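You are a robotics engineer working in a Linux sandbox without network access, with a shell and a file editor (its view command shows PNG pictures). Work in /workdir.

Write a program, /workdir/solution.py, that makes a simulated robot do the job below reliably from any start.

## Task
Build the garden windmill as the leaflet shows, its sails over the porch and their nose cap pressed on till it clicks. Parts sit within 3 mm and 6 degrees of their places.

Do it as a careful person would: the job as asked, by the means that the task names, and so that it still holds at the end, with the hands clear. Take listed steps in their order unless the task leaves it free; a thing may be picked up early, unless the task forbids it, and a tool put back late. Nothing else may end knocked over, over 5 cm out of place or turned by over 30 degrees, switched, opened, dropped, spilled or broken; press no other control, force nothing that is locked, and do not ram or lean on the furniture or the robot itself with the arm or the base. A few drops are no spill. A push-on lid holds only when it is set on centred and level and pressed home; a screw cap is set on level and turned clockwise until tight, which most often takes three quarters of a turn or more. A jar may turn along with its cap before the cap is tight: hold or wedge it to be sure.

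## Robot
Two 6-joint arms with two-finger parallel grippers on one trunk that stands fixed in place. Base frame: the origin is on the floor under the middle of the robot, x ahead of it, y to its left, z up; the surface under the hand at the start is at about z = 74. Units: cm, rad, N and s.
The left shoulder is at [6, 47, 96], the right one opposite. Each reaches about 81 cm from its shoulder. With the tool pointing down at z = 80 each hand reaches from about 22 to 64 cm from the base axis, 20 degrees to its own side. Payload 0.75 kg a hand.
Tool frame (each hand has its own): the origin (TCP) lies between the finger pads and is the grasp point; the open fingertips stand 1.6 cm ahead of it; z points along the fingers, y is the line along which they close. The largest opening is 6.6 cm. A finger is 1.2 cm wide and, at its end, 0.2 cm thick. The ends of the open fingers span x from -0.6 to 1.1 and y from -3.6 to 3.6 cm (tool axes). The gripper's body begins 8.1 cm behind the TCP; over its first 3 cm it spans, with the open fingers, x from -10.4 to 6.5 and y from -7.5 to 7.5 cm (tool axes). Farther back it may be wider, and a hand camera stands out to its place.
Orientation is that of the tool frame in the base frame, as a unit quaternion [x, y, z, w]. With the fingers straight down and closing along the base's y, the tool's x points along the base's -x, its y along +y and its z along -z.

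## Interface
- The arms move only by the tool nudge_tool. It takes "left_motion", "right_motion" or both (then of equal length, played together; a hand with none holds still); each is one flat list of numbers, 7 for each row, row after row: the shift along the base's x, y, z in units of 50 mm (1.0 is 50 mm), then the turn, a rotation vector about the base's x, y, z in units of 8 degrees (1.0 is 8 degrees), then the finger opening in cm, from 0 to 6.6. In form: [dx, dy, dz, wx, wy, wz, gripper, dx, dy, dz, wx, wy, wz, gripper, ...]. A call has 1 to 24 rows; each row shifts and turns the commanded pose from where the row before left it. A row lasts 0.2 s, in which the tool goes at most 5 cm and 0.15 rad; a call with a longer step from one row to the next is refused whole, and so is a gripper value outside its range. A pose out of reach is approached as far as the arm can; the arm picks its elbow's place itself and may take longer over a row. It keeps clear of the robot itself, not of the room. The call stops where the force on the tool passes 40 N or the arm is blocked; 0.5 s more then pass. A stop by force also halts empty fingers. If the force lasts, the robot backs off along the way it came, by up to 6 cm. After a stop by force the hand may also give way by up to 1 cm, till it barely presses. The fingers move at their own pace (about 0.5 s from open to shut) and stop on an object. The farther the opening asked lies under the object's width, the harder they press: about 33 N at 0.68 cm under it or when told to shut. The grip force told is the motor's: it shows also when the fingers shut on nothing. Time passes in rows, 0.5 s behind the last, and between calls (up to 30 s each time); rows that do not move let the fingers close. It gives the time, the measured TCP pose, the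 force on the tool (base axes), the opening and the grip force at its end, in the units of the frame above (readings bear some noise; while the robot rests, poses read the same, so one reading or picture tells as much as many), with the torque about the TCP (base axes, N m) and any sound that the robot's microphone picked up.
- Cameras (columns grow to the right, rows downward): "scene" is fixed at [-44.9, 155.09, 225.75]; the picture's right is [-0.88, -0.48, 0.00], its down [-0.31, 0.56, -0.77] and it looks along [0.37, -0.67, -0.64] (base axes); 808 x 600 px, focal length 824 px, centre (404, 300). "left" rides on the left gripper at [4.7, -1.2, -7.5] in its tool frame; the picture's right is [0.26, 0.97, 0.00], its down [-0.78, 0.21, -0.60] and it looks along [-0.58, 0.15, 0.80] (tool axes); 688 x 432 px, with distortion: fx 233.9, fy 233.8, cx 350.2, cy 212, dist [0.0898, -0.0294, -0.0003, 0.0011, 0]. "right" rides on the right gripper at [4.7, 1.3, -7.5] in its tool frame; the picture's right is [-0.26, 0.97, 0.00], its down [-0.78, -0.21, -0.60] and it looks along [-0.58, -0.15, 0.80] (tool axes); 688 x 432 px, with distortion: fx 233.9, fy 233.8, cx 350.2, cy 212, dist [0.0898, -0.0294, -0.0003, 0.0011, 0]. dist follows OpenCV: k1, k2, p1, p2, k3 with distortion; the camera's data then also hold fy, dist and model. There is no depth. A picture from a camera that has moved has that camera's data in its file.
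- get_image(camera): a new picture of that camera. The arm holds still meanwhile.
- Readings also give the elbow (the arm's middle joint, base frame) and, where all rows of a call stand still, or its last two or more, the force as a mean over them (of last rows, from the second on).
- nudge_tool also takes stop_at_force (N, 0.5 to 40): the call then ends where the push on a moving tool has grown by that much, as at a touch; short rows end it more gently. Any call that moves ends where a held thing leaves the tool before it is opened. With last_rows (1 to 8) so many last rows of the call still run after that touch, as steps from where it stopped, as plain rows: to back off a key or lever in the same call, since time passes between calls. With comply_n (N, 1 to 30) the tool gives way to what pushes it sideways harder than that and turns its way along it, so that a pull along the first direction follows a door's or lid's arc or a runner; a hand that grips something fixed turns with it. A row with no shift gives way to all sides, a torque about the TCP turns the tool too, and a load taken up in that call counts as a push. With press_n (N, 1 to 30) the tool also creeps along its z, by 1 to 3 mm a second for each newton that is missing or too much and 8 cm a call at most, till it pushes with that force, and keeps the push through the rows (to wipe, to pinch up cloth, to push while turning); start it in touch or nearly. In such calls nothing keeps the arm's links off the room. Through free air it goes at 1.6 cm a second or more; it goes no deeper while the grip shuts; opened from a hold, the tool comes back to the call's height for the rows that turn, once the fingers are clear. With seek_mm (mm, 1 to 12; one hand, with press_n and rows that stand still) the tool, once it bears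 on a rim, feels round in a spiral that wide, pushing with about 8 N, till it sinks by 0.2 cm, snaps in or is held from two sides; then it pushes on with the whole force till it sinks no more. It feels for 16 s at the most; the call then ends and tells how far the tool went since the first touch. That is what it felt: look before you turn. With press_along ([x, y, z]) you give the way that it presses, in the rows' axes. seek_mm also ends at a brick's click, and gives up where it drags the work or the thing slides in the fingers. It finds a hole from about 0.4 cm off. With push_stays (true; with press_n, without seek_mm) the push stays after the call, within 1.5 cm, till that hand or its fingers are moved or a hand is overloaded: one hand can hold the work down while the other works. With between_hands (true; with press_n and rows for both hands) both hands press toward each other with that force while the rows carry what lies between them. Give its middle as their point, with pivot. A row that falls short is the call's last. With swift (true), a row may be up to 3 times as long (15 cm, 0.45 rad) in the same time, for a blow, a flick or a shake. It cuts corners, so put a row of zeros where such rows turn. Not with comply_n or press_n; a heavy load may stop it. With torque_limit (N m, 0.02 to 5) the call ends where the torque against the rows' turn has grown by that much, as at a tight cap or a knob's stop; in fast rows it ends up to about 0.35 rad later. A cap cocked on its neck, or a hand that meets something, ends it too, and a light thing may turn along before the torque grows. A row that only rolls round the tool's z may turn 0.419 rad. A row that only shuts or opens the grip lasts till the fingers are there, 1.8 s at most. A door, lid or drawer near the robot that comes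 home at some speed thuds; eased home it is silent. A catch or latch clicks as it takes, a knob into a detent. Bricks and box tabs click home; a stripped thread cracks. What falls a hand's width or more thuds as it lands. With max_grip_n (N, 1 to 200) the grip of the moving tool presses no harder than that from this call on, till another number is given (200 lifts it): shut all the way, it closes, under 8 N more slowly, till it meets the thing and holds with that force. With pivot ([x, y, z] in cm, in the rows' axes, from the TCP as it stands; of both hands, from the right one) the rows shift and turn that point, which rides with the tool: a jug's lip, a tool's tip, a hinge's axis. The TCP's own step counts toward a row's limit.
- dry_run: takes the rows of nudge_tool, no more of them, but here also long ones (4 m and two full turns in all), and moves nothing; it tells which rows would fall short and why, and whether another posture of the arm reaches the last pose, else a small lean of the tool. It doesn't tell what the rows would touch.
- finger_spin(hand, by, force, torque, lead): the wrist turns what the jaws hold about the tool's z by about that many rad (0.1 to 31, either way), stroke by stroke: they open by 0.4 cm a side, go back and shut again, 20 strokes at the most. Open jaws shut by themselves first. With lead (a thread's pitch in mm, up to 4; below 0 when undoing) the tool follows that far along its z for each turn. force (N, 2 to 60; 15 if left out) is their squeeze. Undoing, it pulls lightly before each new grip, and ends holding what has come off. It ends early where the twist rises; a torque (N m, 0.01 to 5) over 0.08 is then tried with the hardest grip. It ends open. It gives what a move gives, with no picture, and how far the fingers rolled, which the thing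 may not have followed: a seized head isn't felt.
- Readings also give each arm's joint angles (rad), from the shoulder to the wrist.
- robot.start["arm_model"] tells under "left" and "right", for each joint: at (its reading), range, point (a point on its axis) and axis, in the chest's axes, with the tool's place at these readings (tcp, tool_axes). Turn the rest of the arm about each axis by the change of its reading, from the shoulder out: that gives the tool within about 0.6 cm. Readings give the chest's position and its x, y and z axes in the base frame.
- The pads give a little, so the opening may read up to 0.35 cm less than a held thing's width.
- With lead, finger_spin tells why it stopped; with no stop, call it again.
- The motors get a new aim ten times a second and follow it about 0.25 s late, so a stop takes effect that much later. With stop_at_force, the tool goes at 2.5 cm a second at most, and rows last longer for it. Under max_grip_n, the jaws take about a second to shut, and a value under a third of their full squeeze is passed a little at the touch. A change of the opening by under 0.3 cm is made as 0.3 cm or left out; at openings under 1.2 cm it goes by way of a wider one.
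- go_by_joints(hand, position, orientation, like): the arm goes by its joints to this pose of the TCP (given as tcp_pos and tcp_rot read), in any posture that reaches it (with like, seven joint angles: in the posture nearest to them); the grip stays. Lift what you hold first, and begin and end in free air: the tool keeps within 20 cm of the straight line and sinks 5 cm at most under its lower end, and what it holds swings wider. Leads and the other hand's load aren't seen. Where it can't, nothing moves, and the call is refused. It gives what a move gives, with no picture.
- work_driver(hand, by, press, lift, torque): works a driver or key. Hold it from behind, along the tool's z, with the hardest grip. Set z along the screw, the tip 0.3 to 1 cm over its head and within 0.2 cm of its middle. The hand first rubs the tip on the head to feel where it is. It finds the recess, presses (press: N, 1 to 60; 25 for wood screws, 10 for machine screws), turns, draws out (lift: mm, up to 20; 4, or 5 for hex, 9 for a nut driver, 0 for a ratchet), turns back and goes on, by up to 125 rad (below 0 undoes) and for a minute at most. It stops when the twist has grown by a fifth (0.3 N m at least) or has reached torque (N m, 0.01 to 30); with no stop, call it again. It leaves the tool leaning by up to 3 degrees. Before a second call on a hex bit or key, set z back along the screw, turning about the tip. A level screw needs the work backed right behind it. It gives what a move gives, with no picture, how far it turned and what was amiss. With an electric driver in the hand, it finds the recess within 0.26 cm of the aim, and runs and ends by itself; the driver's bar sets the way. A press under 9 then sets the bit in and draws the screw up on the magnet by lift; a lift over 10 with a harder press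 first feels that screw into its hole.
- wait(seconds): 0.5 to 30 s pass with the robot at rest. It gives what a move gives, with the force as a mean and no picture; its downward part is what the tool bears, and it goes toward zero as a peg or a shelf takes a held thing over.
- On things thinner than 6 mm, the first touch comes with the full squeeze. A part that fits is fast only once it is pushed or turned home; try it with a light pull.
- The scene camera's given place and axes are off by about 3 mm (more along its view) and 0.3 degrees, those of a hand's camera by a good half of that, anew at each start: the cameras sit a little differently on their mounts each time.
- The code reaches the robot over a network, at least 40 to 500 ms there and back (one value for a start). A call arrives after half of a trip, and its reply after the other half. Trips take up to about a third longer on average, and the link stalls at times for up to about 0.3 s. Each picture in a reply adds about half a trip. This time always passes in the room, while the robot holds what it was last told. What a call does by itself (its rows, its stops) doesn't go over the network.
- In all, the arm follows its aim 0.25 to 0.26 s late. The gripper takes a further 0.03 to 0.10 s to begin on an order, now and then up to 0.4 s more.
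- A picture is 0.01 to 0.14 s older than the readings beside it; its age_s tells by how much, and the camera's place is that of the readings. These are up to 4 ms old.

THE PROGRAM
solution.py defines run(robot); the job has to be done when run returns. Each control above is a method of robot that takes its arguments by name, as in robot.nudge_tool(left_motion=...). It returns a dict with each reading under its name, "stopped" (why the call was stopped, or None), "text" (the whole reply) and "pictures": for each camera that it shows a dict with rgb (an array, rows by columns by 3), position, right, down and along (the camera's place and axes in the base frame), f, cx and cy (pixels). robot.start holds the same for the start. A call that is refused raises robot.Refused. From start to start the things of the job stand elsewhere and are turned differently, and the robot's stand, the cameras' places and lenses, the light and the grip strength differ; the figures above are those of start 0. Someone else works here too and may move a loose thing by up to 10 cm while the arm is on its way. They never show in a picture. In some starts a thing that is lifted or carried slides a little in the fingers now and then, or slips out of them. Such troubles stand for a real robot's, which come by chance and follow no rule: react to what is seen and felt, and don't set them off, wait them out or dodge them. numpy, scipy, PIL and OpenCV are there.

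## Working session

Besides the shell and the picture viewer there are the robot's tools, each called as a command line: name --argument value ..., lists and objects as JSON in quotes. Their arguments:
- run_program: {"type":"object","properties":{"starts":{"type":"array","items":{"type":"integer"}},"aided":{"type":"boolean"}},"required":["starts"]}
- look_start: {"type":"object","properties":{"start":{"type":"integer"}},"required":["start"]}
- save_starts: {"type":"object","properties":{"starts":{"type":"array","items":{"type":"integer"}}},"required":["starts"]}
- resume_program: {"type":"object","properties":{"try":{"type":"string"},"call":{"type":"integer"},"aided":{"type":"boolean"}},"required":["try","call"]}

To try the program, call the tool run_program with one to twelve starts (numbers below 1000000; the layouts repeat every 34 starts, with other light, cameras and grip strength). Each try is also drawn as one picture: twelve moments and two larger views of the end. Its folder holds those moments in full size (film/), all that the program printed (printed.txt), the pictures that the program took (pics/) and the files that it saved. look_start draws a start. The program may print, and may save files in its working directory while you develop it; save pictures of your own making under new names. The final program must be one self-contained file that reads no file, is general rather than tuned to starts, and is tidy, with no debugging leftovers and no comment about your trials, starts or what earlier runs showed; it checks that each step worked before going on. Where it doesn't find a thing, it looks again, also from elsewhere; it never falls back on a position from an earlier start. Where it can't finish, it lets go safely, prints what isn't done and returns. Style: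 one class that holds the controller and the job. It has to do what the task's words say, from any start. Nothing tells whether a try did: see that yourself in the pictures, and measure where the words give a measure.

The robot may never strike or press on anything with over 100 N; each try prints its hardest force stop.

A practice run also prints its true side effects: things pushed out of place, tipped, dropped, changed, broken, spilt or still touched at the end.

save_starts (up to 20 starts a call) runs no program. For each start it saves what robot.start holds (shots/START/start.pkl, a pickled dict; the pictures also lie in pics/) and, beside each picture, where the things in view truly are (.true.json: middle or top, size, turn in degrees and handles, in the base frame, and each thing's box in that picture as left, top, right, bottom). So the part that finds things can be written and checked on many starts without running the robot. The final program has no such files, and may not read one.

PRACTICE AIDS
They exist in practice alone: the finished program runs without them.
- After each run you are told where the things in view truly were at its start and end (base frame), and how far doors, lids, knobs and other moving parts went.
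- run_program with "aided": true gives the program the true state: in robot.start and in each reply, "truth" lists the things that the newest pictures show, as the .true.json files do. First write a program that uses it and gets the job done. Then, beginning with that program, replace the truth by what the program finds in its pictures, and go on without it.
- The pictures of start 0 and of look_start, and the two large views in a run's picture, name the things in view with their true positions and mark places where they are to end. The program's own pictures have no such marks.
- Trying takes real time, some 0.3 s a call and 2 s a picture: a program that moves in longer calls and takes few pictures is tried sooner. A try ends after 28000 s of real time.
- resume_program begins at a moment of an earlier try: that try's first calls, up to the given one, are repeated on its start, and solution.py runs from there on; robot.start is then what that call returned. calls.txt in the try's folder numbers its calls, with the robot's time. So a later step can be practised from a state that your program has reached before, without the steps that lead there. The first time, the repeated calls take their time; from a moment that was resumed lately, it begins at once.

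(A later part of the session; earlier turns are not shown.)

```bash
cd /workdir && cat src/h_job.py
```

```text
    # ------------------------------------------------------------ finding parts

    def survey(self):
        """Pictures of the whole table from both hands; after the first time, from other places."""
        views = []
        for x, y, heading, pitch in OUTLOOKS + self.random.uniform((-5, 0, -25, -8), (0, 4, 25, 0)) * bool(self.parts or self.failures):
            for hand, side in zip(HANDS, (1, -1)):
                tools = upright(x, side * y, np.array([106, 115]), side * heading * DEG) @ spin(Y, np.pi - pitch * DEG)
                postures = solve_joints(inv(SHOULDERS[hand]) @ tools)
                usable = (joint_room(postures) > 0) & (self.clearance(hand, postures, hand_balls(WIDEST), self.obstacles()) > 2)
                if usable.any():
                    self.travel(hand, postures[usable.argmax()])
                    views.append(self.snap(hand))
        return views

    def take_stock(self):
        views = self.survey()
        self.anchor_cameras(views)
        for name in SEARCH_ORDER:
            found = self.discover(views, name, self.on_table)
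            if name != "leaflet" and (not found or found.merit < SURE):
                self.unsure.append(name)
        self.learn_from(views, [name for name in self.parts if name != "leaflet"])
        for name in self.parts.keys() & LOOKALIKES:
            self.face_right_way(views, name)

    def nearer_hand(self, point):
        """The hand nearer to a point, after the other one has made room."""
        hand = HANDS[int(point[Y] < 0)]
        self.park(OTHER[hand])
        return hand

    def look_around(self, point, axis=UP, distance=28):
        """Pictures of a place, taken as nearly as may be along an axis, each with the camera turned another way."""
        hand = self.nearer_hand(point)
        postures = self.viewpoints(hand, point, distance)
        cameras = self.camera(hand, postures)
        sights = unit(place_of(cameras) - point)
        merits = np.abs(sights @ axis) * (sights[:, Z] > 0.4)
        for _ in range(min(3, len(postures))):
            best = merits.argmax()
            self.travel(hand, postures[best])
            yield self.snap(hand)
            merits = np.minimum(merits, 0.6 * length(cameras[:, :3, X] - cameras[best, :3, X]))

    def make_out_front(self, name):
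        """Looks at the ends of a nearly symmetric part till it is clear which way it faces."""
        pose, views = self.pose_of(name), []
        for view in self.look_around(apply(pose, [MODELS[name].middle])[0], pose[:3, Y], 15 + MODELS[name].radius):
            views.append(view)
            self.observe(view, name, upset=self.upset_of(name)[name])
            self.face_right_way(views, name)
            if not self.reversible[name]:
                return
        self.reversible[name] = False

    def review(self, name):
        """Looks at a part from several sides; gives whether it is still there."""
        point, eyes, score = apply(self.pose_of(name), [MODELS[name].middle])[0], [], 0
        hand = self.nearer_hand(point)
        while len(eyes) < 3 and abs(score) < 2 and (posture := self.vantage(hand, point, [name], eyes)) is not None:
            self.travel(hand, posture)
            view = self.look(hand, **self.upset_of(name))
            eyes.append(place_of(view.pose))
            score += 1 if name in view.found else -1
        self.trace("review", name, score)
        self.reviewed = name if score > 0 else None
        return score > 0

    def find(self, name):
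        """Looks for a part where it should be, then round that place, then all over the table."""
        if name in self.parts:
            if self.review(name):
                return
            base = self.chain(name)[-1]
            name = base if base != name and not self.review(base) else name
            last = np.r_[place_of(self.pose_of(name))[:2], TABLE]
            self.unsure += [other for other in self.pile(name)[1:] if not self.parts[other].seat]
            if self.discover(list(self.look_around(last)), name, lambda points: self.on_table(points) & (length(points - last) < 25)):
                return
        if not self.discover(self.survey(), name, self.on_table):
            raise RuntimeError(f"the {name} is nowhere to be seen")

    # ------------------------------------------------------------ handling parts

    def holds(self, hand):
        return self.arms[hand].load and self.arms[hand].width > 0.2

    def check_load(self, hand):
        """Sees how the part lies in the fingers now, also through the other hand's camera if that stands by.

        Gives the parts that were seen well. A hand's own camera sees a flat part edge on, which tells little.
        """
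        arm, seen = self.arms[hand], set()
        if not self.holds(hand):
            raise RuntimeError(f"the {arm.load} has left the hand")
        self.loosen(arm.load, (0.01, 0.003, 0.01, 0.003 / arm.grip.width, 0.005, 0.001), inv(self.hold(hand)) @ PAD)
        for eye in (OTHER[hand], hand):
            if eye == hand and arm.grip.width < 0.6:
                seen |= set(self.look(eye).found) - {arm.load}
            elif not self.arms[eye].parked:
                seen |= set(self.look(eye, **{arm.load: (SLIP, inv(self.hold(hand)) @ PAD)}).found)
        return seen

    def reach_for(self, name, hand, grip):
        """Brings the open jaws round a part, looking at it on the way."""
        arm, upsets = self.arms[hand], self.upset_of(name)
        self.travel(hand, self.posture(hand, drawn_back(self.pose_of(name) @ grip.pose, UP, STAND_OFF)))
        for base, (spread, axes) in upsets.items():
            self.loosen(base, np.multiply(spread, 0.1), axes)
        if name not in self.look(hand, **upsets).found and name != self.reviewed:
            raise RuntimeError(f"the {name} is not where it was")
        arm.grip, self.reviewed = grip, None
        self.set_jaws(hand, grip.opening)
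        self.glide(hand, drawn_back(self.pose_of(name) @ grip.pose, UP, 1.0))
        self.edge_to(hand, self.posture(hand, self.pose_of(name) @ grip.pose))
        self.look(hand)
        self.trace("at grip", untwist(inv(self.pose_of(name) @ grip.pose @ PAD) @ self.tool(hand) @ PAD))
        if length(place_of((self.pose_of(name) @ grip.pose - self.tool(hand)) @ PAD)) > 0.5:
            raise RuntimeError(f"the jaws did not get round the {name}")

    def shut(self, name, hand):
        """Shuts the jaws and checks by their opening that they have met the part."""
        arm = self.arms[hand]
        self.set_jaws(hand, 0)
        if not -0.35 < arm.width - arm.grip.width < 0.2 + 3 * abs(arm.grip.skew):
            raise RuntimeError(f"the jaws missed the {name}")

    def take(self, name, hand, grip):
        """Grips a part, which the jaws centre and square up between them."""
        arm, part = self.arms[hand], self.parts[name]
        self.reach_for(name, hand, grip)
        arm.origin = spot_at(part.pose)
        if part.seat:
            arm.origin = changed(part.seat, pose=inv(self.pose_of(part.on)) @ part.pose)
        self.shut(name, hand)
        base = part.on
        self.pass_to(name, hand)
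        if base in FIXTURES + SAILS:
            self.loosen(base, (0.1, 0.1, 0.005, 0.001, 0.001, 0.015))
        if grip.skew:
            part.pose = part.pose @ spin(Z, grip.skew - np.copysign(cocking(grip, arm.width), grip.skew))
            self.loosen(name, JOLT)
            return self.check_load(hand)
        pad = grip.pose @ PAD
        self.loosen(name, (0.03, 0.2, 0.03, 0.05, 0.01, 0.05), pad)
        motion = np.zeros((6, len(self.doubt)))
        motion[:, self.slots[name]] = adjoint(inv(pad))
        motion[:, self.slots[hand, "mount"]] = adjoint(inv(part.pose @ pad))
        self.pin(motion, untwist(inv(PAD) @ self.hold(hand) @ pad), (9, 0.04, 9, 0.005 + 0.03 / grip.width, 9, 0.008))

    def over_seat(self, hand, seat, offset):
        """The tool's pose that holds its part so far off a seat, in the axes of its entry."""
        return shifted(self.seat_pose(seat), self.entry(seat)[:3, :3] @ offset) @ inv(self.hold(hand))

    def watch(self, hand, seat):
        """Brings the other hand's camera to where it sees the held part meet its seat."""
        name = self.arms[hand].load
        posture = self.vantage(OTHER[hand], place_of(self.entry(seat)), [name, seat.on or name],
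                               sweep=place_of(self.seat_pose(seat) - self.pose_of(name)))
        if posture is not None:
            self.travel(OTHER[hand], posture)
            seen = self.check_load(hand)
            if seat.on and not seen & set(self.pile(self.chain(seat.on)[-1])):
                self.unsure.append(seat.on)
                raise RuntimeError(f"the {seat.on} is not where it was")

    def hover(self, hand, seat, spot, trim):
        """Holds the part still at a spot off the seat, and learns by how much the aim has to be trimmed for that."""
        name = self.arms[hand].load
        for _ in range(4):
            if spot[Z] > seat.rim:
                self.poise(hand, self.over_seat(hand, seat, spot + trim), 0.5 * self.entry(seat)[:3, Z])
            else:
                self.edge_to(hand, self.posture(hand, self.over_seat(hand, seat, spot + trim)))
            trim -= 0.5 * np.clip(self.off_seat(name, seat)[:3] - spot, -0.3, 0.3) * (spot[Z] > seat.rim)
            self.check_load(hand)
            off = self.off_seat(name, seat)
            self.trace("hover", spot, off, trim)
            if (np.abs(off - np.r_[spot, 0, 0, 0]) < np.add(seat.play, (0.03, 0.03, 0.13, 0.02, 0.02, 0.01))).all():
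                return

    def lower(self, hand, seat, spot, trim):
        """Feels toward the seat in short steps, which press only lightly, till the part stops or its base gives way."""
        name, start, stalls = self.arms[hand].load, self.entry(seat), 0
        off = self.off_seat(name, seat)
        while stalls < 2 and off[Z] > (0.14 if seat.yields else 0.04):
            aside = spot[:2] + np.clip(off[:2] - spot[:2], -0.25, 0.25) * (off[Z] < min(seat.rim, 1.2) - 0.25)
            depth = max(off[Z] - (0.25 if seat.yields else 0.35), 0 if seat.yields else -0.1) - 0.15 * stalls
            self.edge_to(hand, self.posture(hand, self.over_seat(hand, seat, np.r_[aside, depth] + trim)))
            if seat.yields and self.off_seat(name, seat)[Z] < seat.rim - 0.15:
                for base in self.chain(seat.on):
                    self.loosen(base, (0.015, 0.015, 0.04, 0.01, 0.01, 0.005))
                self.check_load(hand)
            before, off = off, self.off_seat(name, seat)
            stalls = stalls + 1 if before[Z] - off[Z] < 0.1 else 0
            self.trace("lower", off, place_of(inv(start) @ self.entry(seat)))
            if place_of(inv(start) @ self.entry(seat))[Z] < -0.25:
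                break
        if not seat.yields:
            self.check_load(hand)
        return self.off_seat(name, seat)

    def hold_serves(self, hand, seat):
        """Whether the hand can take its part into a seat as it lies in the fingers now."""
        arm = self.arms[hand]
        posture = self.joints_for(hand, self.over_seat(hand, seat, np.zeros(3))[None])
        return joint_room(posture) > -0.08 and self.clearance(hand, posture, hand_balls(arm.width), self.obstacles([arm.load]), True) > -0.3

    def insert(self, hand, seat):
        """Offers the held part to its seat, each time where the opening most likely is, till it is in."""
        name, trim = self.arms[hand].load, np.zeros(3)
        height = min(self.off_seat(name, seat)[Z] + 0.3, seat.rim + 0.25)
        guesses = self.random.normal(size=(500, 2)) * self.random.choice([0.05, 0.1, 0.16], (500, 1))
        guesses[0] = 0
        weights = np.ones(len(guesses))
        for attempt in range(14):
            if seat.on and attempt in (2, 8):
                self.watch(hand, seat)
            if self.arms[hand].origin and not self.hold_serves(hand, seat):
                raise RuntimeError(f"the {name} has slid too far in the fingers")
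            spot = np.r_[guesses[(fits_in(guesses[:, None] - guesses, 0.03) @ weights).argmax() * (attempt > 2)], height]
            self.hover(hand, seat, spot, trim)
            off = self.lower(hand, seat, spot, trim)
            if off[Z] < (0.45 if name == "nose" or not seat.on else 0.25):
                return
            weights *= 1 - 0.8 * fits_in(guesses - off[:2], 0.02)
            height = min(off[Z] + 0.4, seat.rim + 0.25)
            self.settle()
            self.edge_to(hand, self.posture(hand, self.over_seat(hand, seat, np.r_[off[:2], height] + trim)), True)
        self.unsure.append(seat.on or name)
        raise RuntimeError(f"the {name} does not go in")

    def press_home(self, hand):
        """Presses the nose on till it clicks, while the other hand holds the cap against it."""
        other, along = OTHER[hand], -self.entry(SEATS["nose"])[:3, Z]
        plan = self.backing(self.pose_of("roof"), self.obstacles())[HANDS.index(hand)]
        if not plan:
            raise RuntimeError("no hand can hold the cap")
        self.reach_for("roof", other, plan.grip)
        self.shut("roof", other)
        homes, trims = {side: self.tool(side) for side in HANDS}, dict.fromkeys(HANDS, 0)
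        force, rise = 0.0, 2.0
        for turn in range(60):
            gone = {side: place_of(self.tool(side) - homes[side]) for side in HANDS}
            sunk = (gone[hand] - gone[other]) @ along
            self.trace("press", force, sunk, gone[hand] @ self.pose_of("roof")[:3, :3], gone[other] @ self.pose_of("roof")[:3, :3])
            if rise < 0 and force == 0:
                break
            steady = max(length(gone[other]), length(gone[hand] - sunk * along)) < 0.3
            force, aims = max(0.0, force + rise * (steady or rise < 0)), {}
            for side, sign in ((hand, 1), (other, -1)):
                self.arms[side].push[:3] = sign * force * along
                due = self.posture(side, shifted(homes[side], along * sunk * (sign > 0)))
                miss = due - self.arms[side].joints
                trims[side] += 0.5 * (miss - np.clip(miss, -0.002, 0.002))
                aims[side] = [self.aims(side, due, 0) + trims[side]]
            reply = self.drive(**aims)
            if self.snapped or turn > 35 or max(length(reply[f"{side}_wrist_force"]) for side in HANDS) > 34:
                rise = -6.0
        self.let_go(other, UP)

    def let_go(self, hand, out):
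        arm = self.arms[hand]
        if arm.load:
            self.pass_to(arm.load, None)
        arm.push[:] = 0
        self.set_aim(hand, self.aims(hand, arm.joints, 0))
        self.set_jaws(hand, arm.grip.opening)
        self.glide(hand, drawn_back(self.tool(hand), out, STAND_OFF))
        arm.grip = None
        self.open_wide(hand)

    def confirm(self, hand, name, seat):
        """Sees whether a part that has been let go sits in its seat."""
        self.settle()
        self.enter(name, self.seat_pose(seat), np.add(seat.play, (0.07, 0.07, 0.12, 0.02, 0.02, 0.02)), seat.on, seat.lead)
        found = name in self.look(hand, **{name: (JOLT, seat.lead)}).found
        if not self.arms[OTHER[hand]].parked:
            found |= name in self.look(OTHER[hand]).found
        self.trace("left", name, found, self.off_seat(name, seat))
        if not (found and self.sits(name, seat) or self.review(name) and self.sits(name, seat)):
            raise RuntimeError(f"the {name} does not sit right")
        self.parts[name].seat = seat if seat.on else None

    def sits(self, name, seat):
        off = self.off_seat(name, seat)
        if seat is SEATS["nose"]:
            return self.snapped
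        return not seat.on or length(off[:3]) < 0.25 and length(off[3:5 if name == "finial" else 6]) < 5 * DEG

    def deliver(self, hand, seat):
        """Takes the held part into a seat and leaves it there."""
        name = self.arms[hand].load
        if not self.entered(name, seat):
            out = self.entry(SEATS[name])[:3, Z] if self.entered(name, SEATS[name]) else UP
            self.glide(hand, shifted(self.tool(hand), LIFT * out), 0.7)
            self.park(OTHER[hand])
            self.check_load(hand)
            self.trace("held", self.arms[hand].width, untwist(inv(PAD) @ self.hold(hand) @ self.arms[hand].grip.pose @ PAD))
            self.travel(hand, self.posture(hand, self.over_seat(hand, seat, seat.start)), 2.5)
            if not {name, seat.on or name} <= self.check_load(hand) or seat.on == "shaft":
                self.watch(hand, seat)
            self.glide(hand, self.over_seat(hand, seat, np.r_[0.25 * seat.start[:2], seat.rim + 1]))
        self.insert(hand, seat)
        if seat is SEATS["nose"] and not self.snapped:
            self.press_home(hand)
        self.let_go(hand, self.entry(seat)[:3, Z])
        self.confirm(hand, name, seat)

    def carry(self, name, stations):
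        """Takes a part on the first leg of a way through these stations; gives whether there is such a way."""
        for skew in np.array([0] if stations[0].seats[0].on else [0, 12, -12, 22, -22, 32, -32]) * DEG:
            plan = self.choose(self.source(name, skew), *stations)
            if plan:
                grip, seat = plan.grip, stations[0].seats[plan.end]
                self.trace("plan", name, "to", seat.on, "skew", skew, plan.hand, plan.cost, grip.width, grip.pose[Z, X])
                if skew:
                    grip = Bag(pose=spin(Z, skew) @ grip.pose, width=grip.width, skew=skew, opening=WIDEST)
                self.park(OTHER[plan.hand])
                if not self.entered(name, seat):
                    self.relabel(name, MODELS[name].likes[plan.start])
                self.unsure.append(name)
                self.take(name, plan.hand, grip)
                self.deliver(plan.hand, seat)
                self.unsure.remove(name)
                return True
        return False

    def set_aside(self, name, keep_off=()):
        """Takes a part, and first what lies on it, to a place where it is out of the way."""
        for top in self.pile(name)[::-1]:
            if not self.carry(top, [self.free_spots(top, keep_off)]):
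                raise RuntimeError(f"no hand can take the {top} away")

    def advance(self, name):
        """Takes a part to its seat or, where no grip allows that, to a place from which one does."""
        for top in self.pile(name)[1:]:
            self.set_aside(top)
        goal = self.goal(name, [SEATS[name]])
        for side, plan in enumerate(self.backing(self.pose_of("roof"), self.obstacles()) if name == "nose" else ()):
            goal.table[side] += plan.cost if plan else np.inf
        if not any(self.carry(name, [self.free_spots(name) for _ in range(relays)] + [goal]) for relays in range(3)):
            raise RuntimeError(f"no hand can take the {name} to its place")

    def slide_foot(self, there):
        """Drags the foot by its peg toward a stance, as far as one grip allows. It is too heavy to lift."""
        here = stance_of(self.pose_of("foot"))
        change = stance_change(here, there)
        change /= max(1, np.ceil(abs(change[2]) / 0.7))
        change[2] += np.clip(0.3 * change[2], -0.15, 0.15)
        station = self.station("foot", standing(here + np.linspace(0, change, int(length(change * SCRAPE) / 1.2) + 2)))
        while True:
            counts = np.isfinite(station.table).cumprod(1).sum(1)
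            costs = np.where(np.isfinite(station.table), station.table, 0).max(1) - counts
            side, number = divmod(costs.argmin(), costs.shape[1])
            if counts[side, number] < 2:
                raise RuntimeError("no hand can slide the foot")
            if all(self.has_room(station, side, k, number) for k in range(counts[side, number])):
                break
        hand, grip = HANDS[side], station.thing.grips[number]
        self.park(OTHER[hand])
        self.unsure.append("foot")
        self.reach_for("foot", hand, grip)
        self.shut("foot", hand)
        self.arms[hand].push[[0, 1, 5]] = DRAG * unit(change * SCRAPE) * SCRAPE
        self.follow(hand, self.posture(hand, station.tools[1:counts[side, number], number]), 1.2)
        stance = stance_of(self.tool(hand) @ inv(grip.pose))
        stance[2] -= np.copysign(cocking(grip, self.arms[hand].width), change[2])
        self.trace("slide", here, change, stance_change(here, stance), self.arms[hand].width, untwist(inv(standing(stance)) @ self.tool(hand) @ inv(grip.pose))[2:])
        self.enter("foot", standing(stance), NUDGE)
        self.let_go(hand, UP)
        if "foot" not in self.look(hand, **self.upset_of("foot")).found:
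            raise RuntimeError("the foot is not where it was left")
        self.trace("slid", stance_change(here, stance_of(self.pose_of("foot"))))
        self.unsure.remove("foot")

    def place_foot(self):
        """Slides the foot to where the hands can reach all seats, after clearing its way."""
        for slack in (1.2, 1.2, 0.6, 0.3):
            site = self.site()
            self.trace("site", stance_of(self.pose_of("foot")), site.legs, site.blockers, site.cost)
            if not site.legs:
                break
            for name in sorted(site.blockers, key=lambda name: len(self.pile(name))):
                self.set_aside(name, site.way[::3])
            for leg in np.repeat(site.legs, 8, axis=0):
                if length(stance_change(stance_of(self.pose_of("foot")), leg) * SCRAPE) > slack:
                    self.slide_foot(leg)
        self.sited = True

    # ------------------------------------------------------------ the whole job

    def free_hands(self):
        """Puts back what the hands hold and takes them away from whatever they touch."""
        for hand, arm in sorted(self.arms.items(), key=lambda item: bool(item[1].load)):
            if self.holds(hand) and arm.origin and not (arm.load == "nose" and self.entered("nose", SEATS["nose"])):
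                origin, arm.origin = arm.origin, None
                self.deliver(hand, origin)
            elif arm.grip:
                self.let_go(hand, -self.tool(hand)[:3, Z])

    def inspect(self):
        """Looks the mill over from both sides, and takes a closer look at each loose fitting that isn't seen."""
        point, seen = place_of(self.pose_of("deck")), set()
        for hand in HANDS:
            self.park(OTHER[hand])
            posture = self.vantage(hand, point, [name for name in FITTINGS if name not in seen])
            if posture is not None:
                self.travel(hand, posture)
                seen.update(self.look(hand).found)
        self.trace("unseen", set(STEPS) - seen)
        for name in FITTINGS:
            if name not in seen:
                self.find(name)

    def steps_left(self):
        """What is still to be mounted, in the leaflet's order; of the railings, the farthest from the rack come first."""
        left = [name for name in STEPS if not self.mounted(name)]
        if left and left[0] in RAILINGS:
            rack = place_of(self.pose_of("rack"))
            left.sort(key=lambda name: -length(place_of(self.seat_pose(SEATS[name])) - rack) if name in RAILINGS else 0)
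        return left

    def build(self):
        """Works through the steps; after trouble it frees the hands, finds the parts again and goes on."""
        step, inspected = "survey", False
        while self.failures.count(step) < PATIENCE:
            try:
                self.free_hands()
                if self.table is None:
                    self.take_stock()
                elif self.unsure:
                    self.find(self.unsure[0])
                    self.unsure.pop(0)
                elif any(self.reversible.values()):
                    self.make_out_front(max(self.reversible, key=self.reversible.get))
                elif not self.sited:
                    step = "foot"
                    self.place_foot()
                elif self.snapped and not self.mounted("nose"):
                    self.seat("nose", SEATS["nose"])
                elif self.steps_left():
                    step, inspected = self.steps_left()[0], False
                    self.advance(step)
                elif not inspected:
                    self.inspect()
                    inspected = True
                else:
                    break
            except (RuntimeError, self.robot.Refused) as trouble:
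                print(f"Trouble with the {step}: {trouble}.")
                self.failures.append(step)
        self.leave()

    def leave(self):
        """Lets go, takes the hands clear and tells how far the job has got."""
        for _ in range(3):
            try:
                self.free_hands()
                for hand in HANDS:
                    self.park(hand)
                break
            except (RuntimeError, self.robot.Refused) as trouble:
                print(f"Trouble in taking the hands clear: {trouble}.")
        left = self.steps_left()
        print(f"Not done: {', '.join(left)}." if left else "The windmill is built and its nose cap has clicked.")


def run(robot):
    Windmill(robot).build()
```

```bash
cd /workdir && cat src/a_geom.py src/b_models.py src/c_arm.py
```

```text
"""Builds the garden windmill with two arms, guided by the hand cameras.

Every part has a solid model. Its edges are fitted to the pictures, and one Kalman filter turns
the fits into the places of all parts and the true geometry of both arms. Grasps and paths are
planned on the same models. Lengths are in cm, angles in rad, poses are 4 x 4 matrices.
"""
from types import SimpleNamespace as Bag

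import cv2
import numpy as np
from numpy.linalg import inv
from scipy.ndimage import distance_transform_edt
from scipy.spatial import ConvexHull
from scipy.spatial.transform import Rotation

DEG = np.pi / 180
X, Y, Z = range(3)
UP = np.array([0.0, 0.0, 1.0])
TABLE = 74.0
TABLE_HALF = np.array([35.0, 68.0, 0.0])
HANDS = ("left", "right")
OTHER = dict(left="right", right="left")


def changed(bag, **changes):
    return Bag(**{**vars(bag), **changes})


# ---------------------------------------------------------------- poses

def move(x=0.0, y=0.0, z=0.0):
    pose = np.zeros(np.broadcast(x, y, z).shape + (4, 4)) + np.eye(4)
    pose[..., X, 3], pose[..., Y, 3], pose[..., Z, 3] = x, y, z
    return pose


def spin(axis, angle):
    pose = np.zeros(np.shape(angle) + (4, 4)) + np.eye(4)
    a, b = (axis + 1) % 3, (axis + 2) % 3
    pose[..., a, a] = pose[..., b, b] = np.cos(angle)
    pose[..., b, a] = np.sin(angle)
    pose[..., a, b] = -pose[..., b, a]
    return pose


def upright(x, y, z, yaw):
    return move(x, y, z) @ spin(Z, yaw)


def shifted(pose, by):
    return move(*np.moveaxis(np.asarray(by), -1, 0)) @ pose


def apply(pose, points):
    return np.asarray(points) @ np.swapaxes(pose[..., :3, :3], -1, -2) + pose[..., None, :3, 3]


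def place_of(pose):
    return pose[..., :3, 3]


def yaw_of(pose):
    return np.arctan2(pose[..., Y, X], pose[..., X, X])


def level_axes(pose):
    """The base frame's axes at a pose's place, given from that pose."""
    return inv(pose) @ move(*place_of(pose))


def stance_of(pose):
    """The x, y and yaw of a pose that stands on the table."""
    return np.array([pose[X, 3], pose[Y, 3], yaw_of(pose)])


def standing(stance):
    return upright(stance[..., 0], stance[..., 1], TABLE, stance[..., 2])


def stance_change(start, end):
    change = end - start
    change[..., 2] = wrap(change[..., 2])
    return change


def twist(step):
    """The pose of a shift and a rotation vector."""
    pose = move(step[..., X], step[..., Y], step[..., Z])
    pose[..., :3, :3] = Rotation.from_rotvec(step[..., 3:]).as_matrix()
    return pose


def untwist(pose):
    return np.concatenate([place_of(pose), Rotation.from_matrix(pose[..., :3, :3]).as_rotvec()], -1)


def adjoint(pose):
    """Carries a small twist from the pose's own axes into the axes that the pose is given in."""
    axes, (x, y, z) = pose[:3, :3], place_of(pose)
    out = np.zeros((6, 6))
    out[:3, :3] = out[3:, 3:] = axes
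    out[:3, 3:] = np.array([[0, -z, y], [z, 0, -x], [-y, x, 0]]) @ axes
    return out


def wrap(angle, period=2 * np.pi):
    return (angle + period / 2) % period - period / 2


def length(vector):
    return np.sqrt(np.square(vector).sum(-1))


def unit(vector):
    return vector / (length(vector)[..., None] + 1e-12)


# ---------------------------------------------------------------- solid models

PAINTS = dict(
    table=(217, 177, 113), green=(96, 130, 93), brick=(235, 140, 100), slab=(188, 180, 152),
    white=(295, 290, 262), pale=(278, 236, 150), thatch=(194, 160, 98), tar=(100, 92, 78),
    red=(250, 95, 70), cream=(255, 243, 197), yellow=(295, 238, 90), rack=(146, 111, 68),
    block=(195, 148, 92), iron=(80, 72, 62), plank=(228, 183, 107), door=(96, 130, 93), hole=(45, 40, 32),
    frame=(252, 248, 214), paper=(330, 330, 310))
SIDE_LIGHT = np.array([0.52, 0.46, 0.39])


def box(x0, x1, y0, y1, z0, z1):
    return np.array([(x, y, z) for x in (x0, x1) for y in (y0, y1) for z in (z0, z1)], float)


def post(width, depth, z0, z1):
    return box(-width / 2, width / 2, -depth / 2, depth / 2, z0, z1)


def stub(width, depth, z0, z1):
    """A post with a bevelled top."""
    return np.vstack([post(width, depth, z0, z1 - 0.22), post(width - 0.3, depth - 0.3, z0, z1)[1::2]])


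def lathe(sides, *rings):
    """Corners of a solid with a regular section; each ring is a width across flats and a height."""
    angles = (np.arange(sides) + 0.5) * 2 * np.pi / sides
    scale = 0.5 / np.cos(np.pi / sides)
    return np.array([(w * scale * np.cos(a), w * scale * np.sin(a), z) for w, z in rings for a in angles])


def prism(outline, y0, y1):
    return np.array([(x, y, z) for y in (y0, y1) for x, z in outline], float)


def around(times, shapes):
    return [(apply(spin(Z, k * 2 * np.pi / times), corners), paint)
            for k in range(times) for corners, paint in shapes]


def mirrored(shapes):
    return [(corners * (side, 1, 1), paint) for side in (1, -1) for corners, paint in shapes]


def solid_set(shapes, spacing):
    """Face planes and points along the edges of a union of convex, painted solids."""
    planes, points, tangents = [], [], []
    for corners, _ in shapes:
        faces = ConvexHull(corners).equations
        faces = faces[np.unique(faces.round(4) + 0.0, axis=0, return_index=True)[1]]
        on_face = (np.abs(corners @ faces[:, :3].T + faces[:, 3]) < 1e-3).astype(int)
        planes.append(faces)
        for a, b in corners[np.argwhere(np.triu(on_face @ on_face.T, 1) >= 2)]:
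            count = max(1, round(length(b - a) / spacing))
            points += [a + (b - a) * (k + 0.5) / count for k in range(count)]
            tangents += [unit(b - a)] * count
    counts = [len(faces) for faces in planes]
    corners = np.vstack([corners for corners, _ in shapes])
    solids = Bag(shapes=shapes, planes=np.vstack(planes), first=np.cumsum([0] + counts[:-1]),
                 owner=np.repeat(np.arange(len(shapes)), counts), corners=corners,
                 low=corners.min(0), high=corners.max(0),
                 paints=np.array([PAINTS[paint] for _, paint in shapes], float))
    outside = distance_to(solids, np.array(points)) > -1e-3
    solids.points, solids.tangents = np.array(points)[outside], np.array(tangents)[outside]
    return solids


def distance_to(solids, points):
    """A lower bound of each point's distance from the solids; below zero inside."""
    heights = points @ solids.planes[:, :3].T + solids.planes[:, 3]
    return np.maximum.reduceat(heights, solids.first, axis=1).min(1)


def model(shapes, key, turns=1, bulk=None, grips=()):
    """A thing: its looks, the paint that gives it away, its symmetry, its bulk and where to hold it."""
    thing = solid_set(shapes, 0.16)
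    thing.key, thing.turns, thing.grips, thing.templates = key, turns, grips, {}
    thing.likes = spin(Z, np.arange(turns) * 2 * np.pi / turns)
    thing.bulk = solid_set([(corners, key) for corners in bulk] if bulk else shapes, 1.2)
    thing.radius, thing.middle = length(thing.corners[:, :2]).max(), (thing.low + thing.high) / 2
    thing.weight = 0.006 * sum(ConvexHull(corners).volume for corners, _ in shapes)
    return thing


def grip(across, width, depth, tilts, at=(0, 0), spare=1.4, cost=0.0):
    """Jaws closing at these headings, fingertips down to this height, the tool leaning by these angles."""
    return [Bag(pose=upright(*at, depth + 0.3 * np.cos(t) + 0.5 * abs(np.sin(t)), a * DEG) @ spin(Y, np.pi + t) @ inv(PAD),
                width=width, skew=0, opening=min(width + spare, WIDEST), cost=cost + (abs(t) - abs(tilts[0]) * DEG) ** 2)
            for a in across for t in np.multiply(tilts, DEG)]


def cocking(grip, opening):
    """By how much a part must be turned between the jaws to keep them this far open."""
    angles = np.linspace(0, 0.7, 15)
    return np.interp(opening + 0.05, grip.width / np.cos(angles) + np.tan(angles), angles)


PAD = move(0.4, 0, 1.25)
WIDEST = 6.6
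BY_X, BY_Y = (90, 270), (0, 180)
LEANS = (0, 10, -10, 20, -20, 30, -30, 40, -40, 50, -50, 60, -60)


def pegged(shapes, height, key, turns, bulk):
    peg = stub(3, 3, height, height + 1.41)
    return model(shapes + [(peg, "pale")], key, turns, bulk + [peg], grip(BY_X + BY_Y, 3.0, height + 0.25, LEANS))


def foot_model():
    slab, body = stub(15, 15, 0, 1.42), lathe(8, (9.6, 1.42), (9.6, 5.79))
    frame = mirrored([(box(1.37, 1.69, -6.75, -4.7, 1.42, 1.91), "frame")])
    frame.append((box(-1.69, 1.69, -7.09, -6.75, 1.42, 1.91), "frame"))
    windows = around(4, [(box(-0.7, 0.7, -4.91, -4.7, 2.93, 4.6), "slab")])[1:]
    return pegged([(slab, "slab"), (body, "brick")] + frame + windows, 5.79, "brick", 1,
                  [slab, body, box(-1.69, 1.69, -7.09, -4.7, 1.42, 1.91)])


def porch_model():
    return model([(post(2.6, 1.8, 0, 3.19), "white"), (prism([(-1.3, 3.19), (1.3, 3.19), (0, 3.92)], -0.9, 0.9), "red"),
                  (box(-0.79, 0.79, -0.95, -0.8, 0.6, 2.91), "door")], "red",
                 grips=grip(BY_X, 2.6, 2.0, LEANS) + grip(BY_Y, 1.85, 2.0, LEANS))


def deck_model():
    slant = np.tan(np.pi / 8)
    walls = [[(side * r * slant, -r, 0) for side in (1, -1) for r in radii] for radii in ((7.08, 7.41), (7.99, 8.3))]
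    end = np.array([(2.74, -7.41, 0), (2.74, -7.99, 0)])
    walls.append(np.vstack([end, apply(spin(Z, np.pi / 4), end * (-1, 1, 1)), [(7.99 * slant, -7.99, 0)]]))
    rim = around(8, [(np.vstack([wall + 0.8 * UP, wall + 1.57 * UP]), "green") for wall in walls])
    plinth = lathe(8, (9.2, 0.8), (9.2, 1.8))
    return pegged([(lathe(8, (16.6, 0), (16.6, 0.8)), "plank"), (plinth, "white")] + rim, 1.8, "white", 4,
                  [lathe(8, (16.6, 0), (16.6, 1.57)), plinth])


def railing_model():
    balusters = [(post(0.42, 0.37, 1.1, 2.62) + (0.82 * k, 0, 0), "white") for k in range(-3, 4)]
    return model([(stub(5.4, 0.5, -1.1, 0) * (1, 1, -1), "white"), (post(5.4, 0.48, 2.62, 3.2), "white")] + balusters,
                 "white", 2, [post(5.4, 0.5, 0, 3.2)],
                 grip(BY_Y, 0.5, 2.55, LEANS[:9]) + grip(BY_X, 5.4, 2.6, LEANS[:9], spare=0.8, cost=1.5))


def storey_model(width, height, window):
    body = lathe(8, (width, 0), (width - 1.2, height - 0.01))
    windows = around(4, [(box(-window / 2, window / 2, 0.25 - width / 2, -2, 1.35, 1.35 + 1.19 * window), "slab")])
    return pegged([(body, "thatch")] + windows, height - 0.01, "pale", 4, [body])


def floor_model():
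    base = post(5.8, 7.8, 0, 1.8)
    cheeks = [box(0.5, 1.85, -2.06, 2.94, 1.8, 2.6), box(1.12, 1.85, -2.94, -2.06, 1.8, 2.6),
              box(0.5, 1.85, -3.4, -2.94, 1.8, 2.6)]
    return model([(base, "green"), (box(-1.85, 1.85, 2.94, 3.4, 1.8, 2.6), "pale"),
                  (box(-2.4, 2.4, -3.95, -3.8, 0.33, 1.47), "white")] + mirrored([(cheek, "pale") for cheek in cheeks]),
                 "green", 1, [base, post(3.7, 6.8, 1.8, 2.6)], grip(BY_X, 3.7, 1.98, LEANS))


def shaft_model():
    pieces = [post(0.8, 1.6, 0, 7.6), post(2, 1.6, 5.0, 5.7), stub(0.8, 1.2, 7.6, 8.8), stub(0.6, 0.9, 8.8, 10.0),
              lathe(12, (0.47, 10.0), (0.47, 10.7), (0.25, 10.88))]
    return model([(piece, "iron") for piece in pieces], "iron", 2,
                 grips=grip(BY_X, 0.8, 6.6, (50, -50, 60, -60, 70, -70) + LEANS[:9]))


def roof_model():
    def arch(radius):
        return [(radius * np.cos(a), 1.2 + radius * np.sin(a)) for a in np.linspace(0, np.pi, 13)]

    body = prism([(-2.91, 0), (2.91, 0)] + arch(2.91), -3.9, 3.9)
    gable = [(prism(arch(2.48), -3.92, -3.8), "white")] + mirrored([(box(0.5, 1.95, -3.92, -3.8, 0, 1.2), "white")])
    holes = [(box(-0.5, 0.5, -3.93, -3.8, 0, 1.68), "hole"),
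             (prism([(-0.35, 3), (0.35, 3), (-0.35, 4.08), (0.35, 4.08), (0, 4.12)], -0.45, 0.25), "hole")]
    return model([(body, "tar")] + gable + holes, "tar", 1, [body], grip(BY_X, 5.8, 0.5, LEANS))


def sails_model(cloth, hole_x, hole_y):
    arm = [(box(hole_x / 2, 1.4, -1.4, 1.4, 0, 1.2), "green"),
           (box(-hole_x / 2, hole_x / 2, hole_y / 2, 1.4, 0, 1.2), "green"),
           (box(1.4, 11.6, -0.33, 0.33, 0, 0.6), "green"), (box(3.2, 11.55, -3.4, -0.33, 0, 0.39), cloth)]
    bulk = [post(2.8, 2.8, 0, 1.2), post(23.2, 0.66, 0, 0.6)] + [corners for corners, _ in around(2, arm[3:])]
    return model(around(2, arm), cloth, 2, bulk, grip(BY_Y, 2.8, 0.25, LEANS) + grip(BY_X, 2.8, 0.72, LEANS, cost=0.4))


def finial_model():
    ball = lathe(12, *[(1.19 * np.cos(a), 3.21 + 0.59 * np.sin(a)) for a in np.arange(-75, 80, 30) * DEG])
    pieces = [lathe(12, (0.3, 0), (0.56, 0.18), (0.56, 1.1)), lathe(12, (1.37, 1.1), (1.37, 2.4), (0.95, 2.6)), ball]
    return model([(piece, "red") for piece in pieces], "red", 24,
                 [lathe(8, (0.56, 0), (0.56, 1.1)), lathe(8, (1.4, 1.1), (1.4, 2.4), (1.1, 3.8))],
                 grip(range(0, 360, 15), 1.4, 1.45, LEANS))


def nose_model():
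    return model([(lathe(20, (1.99, 0), (1.99, 1.33), (1.2, 1.64), (0.3, 1.72)), "yellow")], "yellow", 24,
                 [lathe(8, (2, 0), (2, 1.7))], grip(range(0, 360, 15), 2.0, 0.3, LEANS[:11]))


RAILINGS = [f"railing {k + 1}" for k in range(8)]
RACK_PLACES = [move(x, 3.4 * row - 5.1, 1.0) for row in range(4) for x in (-3.5, 3.5)]
RACK = [(post(14, 12.4, 0, 1.0), "rack")] + [(box(-6.75, 6.75, y + 0.31 * side, y + 0.67 * side, 1.0, 1.7), "rack")
                                             for y in (-5.1, -1.7, 1.7, 5.1) for side in (1, -1)]
BLOCK = [(post(6, 5, 0, 3.2), "block"), (box(-3, 3, -7.5, -2.5, 0, 2), "block"),
         (box(-0.35, 0.35, -5.85, -5.15, 1.9, 2.01), "hole")]
BOARD = apply(spin(X, -29 * DEG), post(42, 0.02, 0, 30.2))
MODELS = dict(
    foot=foot_model(), porch=porch_model(), deck=deck_model(), **dict.fromkeys(RAILINGS, railing_model()),
    large=storey_model(9.2, 4.4, 1.35), medium=storey_model(8.0, 4.2, 1.17),
    small=storey_model(6.8, 4.0, 1.0), floor=floor_model(), shaft=shaft_model(), roof=roof_model(),
    cream=sails_model("cream", 0.85, 1.27), red=sails_model("red", 0.96, 0.66),
    finial=finial_model(), nose=nose_model(), rack=model(RACK, "rack", 2, [post(14, 12.4, 0, 1.7)]),
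    block=model(BLOCK, "block"),
    leaflet=model([(BOARD, "paper")], "paper", 1, [np.vstack([BOARD, BOARD * (1, 1, 0)])]))
MODELS["cap"] = Bag(bulk=MODELS["roof"].bulk, grips=grip(BY_X, 5.8, 0.3, LEANS, at=(0, 1.5)))
TOPPLED = dict(finial=[move(-1.9, 0, 0.685) @ spin(Y, np.pi / 2)])


def laden(name, seats):
    """One model for a thing and the parts that sit on it in these seats."""
    poses, shapes = {name: np.eye(4)}, list(MODELS[name].shapes)
    for other, seat in seats.items():
        poses[other], thing = poses[seat.on] @ seat.pose, MODELS[other]
        shapes += [(apply(poses[other], corners), paint) for corners, paint in (thing.bulk if other in RAILINGS else thing).shapes]
    return model(shapes, thing.key) if seats else MODELS[name]


# ---------------------------------------------------------------- the arm

SHOULDERS = dict(left=move(6, 47, 96), right=move(6, -47, 96))
JOINT_SIGNS = dict(left=np.array([-1, 1, 1, -1, 1, -1]), right=np.ones(6))
JOINT_AXES = (Z, Y, Y, Z, Y, Z)
LINKS = (move(), move(), move(5.955, 0, 30), move(z=30), move(), move(z=19.97))
JOINT_LOW = np.array([-2.0, -0.9, 0.45, -2.95, 0.28, -2.95])
JOINT_HIGH = np.array([2.0, 1.22, 2.75, 2.95, 2.0, 2.95])
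REACH = 60.0
STIFFNESS = np.array([175, 400, 330, 57, 150, 12.7]) * 100
RUN_UP = np.array([4, 8, 10, 10, 10, 10]) / 1000
PARKED = np.array([0.0, -0.45, 1.9, 0.0, 1.2, 0.0])
PLATFORM = solid_set([(box(-25, 17.9, -62, 62, 76.8, 84.1), "iron")]
                     + [(box(-2, 14, y - 8, y + 8, 83, 101), "iron") for y in (47, -47)], 50)


def joint_frames(joints):
    """The frame behind each joint, from the shoulder; the last is the tool's."""
    frames = [np.eye(4)]
    for j in range(6):
        frames.append(frames[-1] @ LINKS[j] @ spin(JOINT_AXES[j], joints[..., j]))
    return frames[1:]


def solve_joints(pose):
    """Joint angles for tool poses given from the shoulder; out of reach, the arm comes out straight."""
    x, y, z = np.moveaxis(place_of(pose) - 19.97 * pose[..., :3, Z], -1, 0)
    upper, crook = np.hypot(5.955, 30), np.arctan2(5.955, 30)
    bend = np.arccos(np.clip((x * x + y * y + z * z - upper ** 2 - 900) / (60 * upper), -1, 1))
    waist = np.arctan2(y, x)
    lift = np.arctan2(np.hypot(x, y), z) - np.arctan2(30 * np.sin(bend), upper + 30 * np.cos(bend)) - crook
    wrist = spin(Y, -lift - bend - crook) @ spin(Z, -waist) @ pose
    return np.stack([waist, lift, bend + crook, np.arctan2(wrist[..., Y, Z], wrist[..., X, Z]),
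                     np.arccos(np.clip(wrist[..., Z, Z], -1, 1)), np.arctan2(wrist[..., Z, Y], -wrist[..., Z, X])], -1)


def joint_motion(joints, axes):
    """How each joint moves axes that ride with the tool and are given from the shoulder."""
    return np.transpose([adjoint(inv(axes) @ frame)[:, 3 + axis] for frame, axis in zip(joint_frames(joints), JOINT_AXES)])


def tool_steps(track):
    """The shifts and turns of the tool from each posture to the next."""
    poses = joint_frames(track)[-1]
    turns = Rotation.from_matrix(poses[1:, :3, :3] @ np.swapaxes(poses[:-1, :3, :3], 1, 2))
    return np.diff(place_of(poses), axis=0), turns.as_rotvec()


def strides(track, shift, turn):
    """How many steps of at most this shift and turn it takes from each posture to the next."""
    shifts, turns = tool_steps(track)
    return np.max([length(shifts) / shift, length(turns) / turn, np.abs(np.diff(track, axis=0)).max(1) / turn], axis=0)


def resample(track, marks, wanted):
    return np.transpose([np.interp(wanted, marks, column) for column in np.transpose(track)])


def joint_room(joints):
    """How far the joint nearest to an end of its working range is from it."""
    return np.minimum(joints - JOINT_LOW, JOINT_HIGH - joints).min(-1)


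def aims_for(joints, ways, push):
    """The aims that bring the joints there against gravity and friction, the pads bearing with a force and moment.

    Each joint comes the way given; a way of 0 leaves it at rest.
    """
    frames = joint_frames(joints)
    elbow, wrist, pads = place_of(frames[2]), place_of(frames[3]), place_of(frames[5] @ PAD)
    hand = place_of(frames[5] @ move(-1.5, 0, -10.5)) - wrist
    weight = 0.081 * elbow + 0.119 * wrist + 0.074 * hand
    shoulder, roll, pitch = ((np.cross(lever, -UP) * frames[j][..., :3, JOINT_AXES[j]]).sum(-1)
                             for j, lever in ((1, weight), (3, 0.074 * hand), (4, 0.074 * hand)))
    sag = np.stack(np.broadcast_arrays(0, 3 + 2.95 * shoulder, 6.5, 9 * roll, 6 * pitch, 0), -1)
    play = np.stack(np.broadcast_arrays(3.2, 10.3 + 1.5 * shoulder, 8.5, 4, 4, 4), -1)
    torques = np.stack([((np.cross(pads - place_of(frame), push[:3]) + push[3:]) * frame[..., :3, axis]).sum(-1)
                        for frame, axis in zip(frames, JOINT_AXES)], -1)
    return joints + (ways * play - sag) / 1000 + torques / STIFFNESS


FINGER = np.array([(x, 0.11 * (1.4 - z) + outer * thickness, z) for outer in (0, 1) for x, z, thickness in (
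    (-0.1, 1.55, 0.25), (0.92, 1.55, 0.25), (2.3, -5.2, 2.1), (-2.6, -5.2, 2.1))])
KNUCKLE = prism([(1.9, -3.6), (2.8, -4.8), (2.8, -5.5), (2.2, -7.3), (-2.2, -7.3), (-2.7, -5.3)], 0.65, 3.0)
JAW = solid_set([(FINGER + np.sign(FINGER - (0.4, 0, 0)) * (0.08, 0, 0.08), "hole"), (KNUCKLE, "hole")], 50)
FINGER_POINTS = np.vstack([FINGER, solid_set([(FINGER, "iron")], 0.7).points, KNUCKLE,
                           np.linspace(FINGER[4:6].mean(0), FINGER[6:].mean(0), 8)])
HAND_BALLS = np.array(
    [(0, y, -9.9, 2.0) for y in (-5.8, -3, 0, 3, 5.8)] + [(5.0, y, -8.6, 1.7) for y in (-1.2, 1.2)]
    + [(3, 0, -10.5, 2.2), (-4.5, 0, -12.5, 2.6)] + [(-8, y, z, 2.7) for y in (-1, 1) for z in (-10.6, -13)]
    + [(0, 0, z, 3.6) for z in (-13, -16.5, -20)])
FOREARM_BALLS = np.array([(0, 0, z, 3.6) for z in np.arange(-30, 0, 4.3)])


def jaw_points(points, opening):
    return np.vstack([(points + (0, opening / 2, 0)) * (1, side, 1) for side in (1, -1)])


def hand_balls(opening, spare=0):
    """Centres and radii of balls that stand for the gripper and a margin round it, in the tool's axes."""
    fingers = jaw_points(FINGER_POINTS, opening)
    return np.vstack([np.c_[fingers, (0.06 + 0.02 * spare) * (1.55 - fingers[:, Z])], HAND_BALLS + (0, 0, 0, 0.5 + 0.15 * spare)])


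def finger_balls(opening):
    """A few balls that enclose the fingers."""
    return np.array([(0, side * (opening / 2 + y), z, radius) for side in (1, -1)
                     for y, z, radius in ((0.2, 0.6, 1.2), (0.8, -2, 2), (1.6, -5.5, 2.9))])


def drawn_back(tools, out, distance):
    """Tool poses moved midway between this direction and their own way back."""
    return shifted(tools, distance * unit(unit(out) - tools[..., :3, Z]))


def fits_in(offsets, blur):
    """The chance that a part goes into its opening when it is this far off."""
    return (0.5 - 0.5 * np.tanh((np.abs(offsets) - 0.07) / blur)).prod(-1)


def load_balls(thing, pose):
    points = np.vstack([thing.bulk.corners, thing.bulk.points])
    points = np.vstack([points, thing.middle + (points[::3] - thing.middle) * (0.5, 0.5, 1)])
    return np.c_[apply(pose, points), np.zeros(len(points))]


def gaps(centres, radii, obstacles, far=3.0):
    """For each set of balls, how near it comes to a (solids, pose) of the list; at most `far`."""
    gap = np.full(len(centres), far)
    low, high = centres - (radii + far)[:, None], centres + (radii + far)[:, None]
    lowest, highest = low.min(1), high.max(1)
    for solids, pose in obstacles:
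        corners = apply(pose, solids.corners)
        sets = np.flatnonzero(((highest > corners.min(0)) & (lowest < corners.max(0))).all(-1))
        rows, balls = np.nonzero(((high[sets] > corners.min(0)) & (low[sets] < corners.max(0))).all(-1))
        if len(rows):
            np.minimum.at(gap, sets[rows], distance_to(solids, apply(inv(pose), centres[sets[rows], balls])) - radii[balls])
    return gap
```

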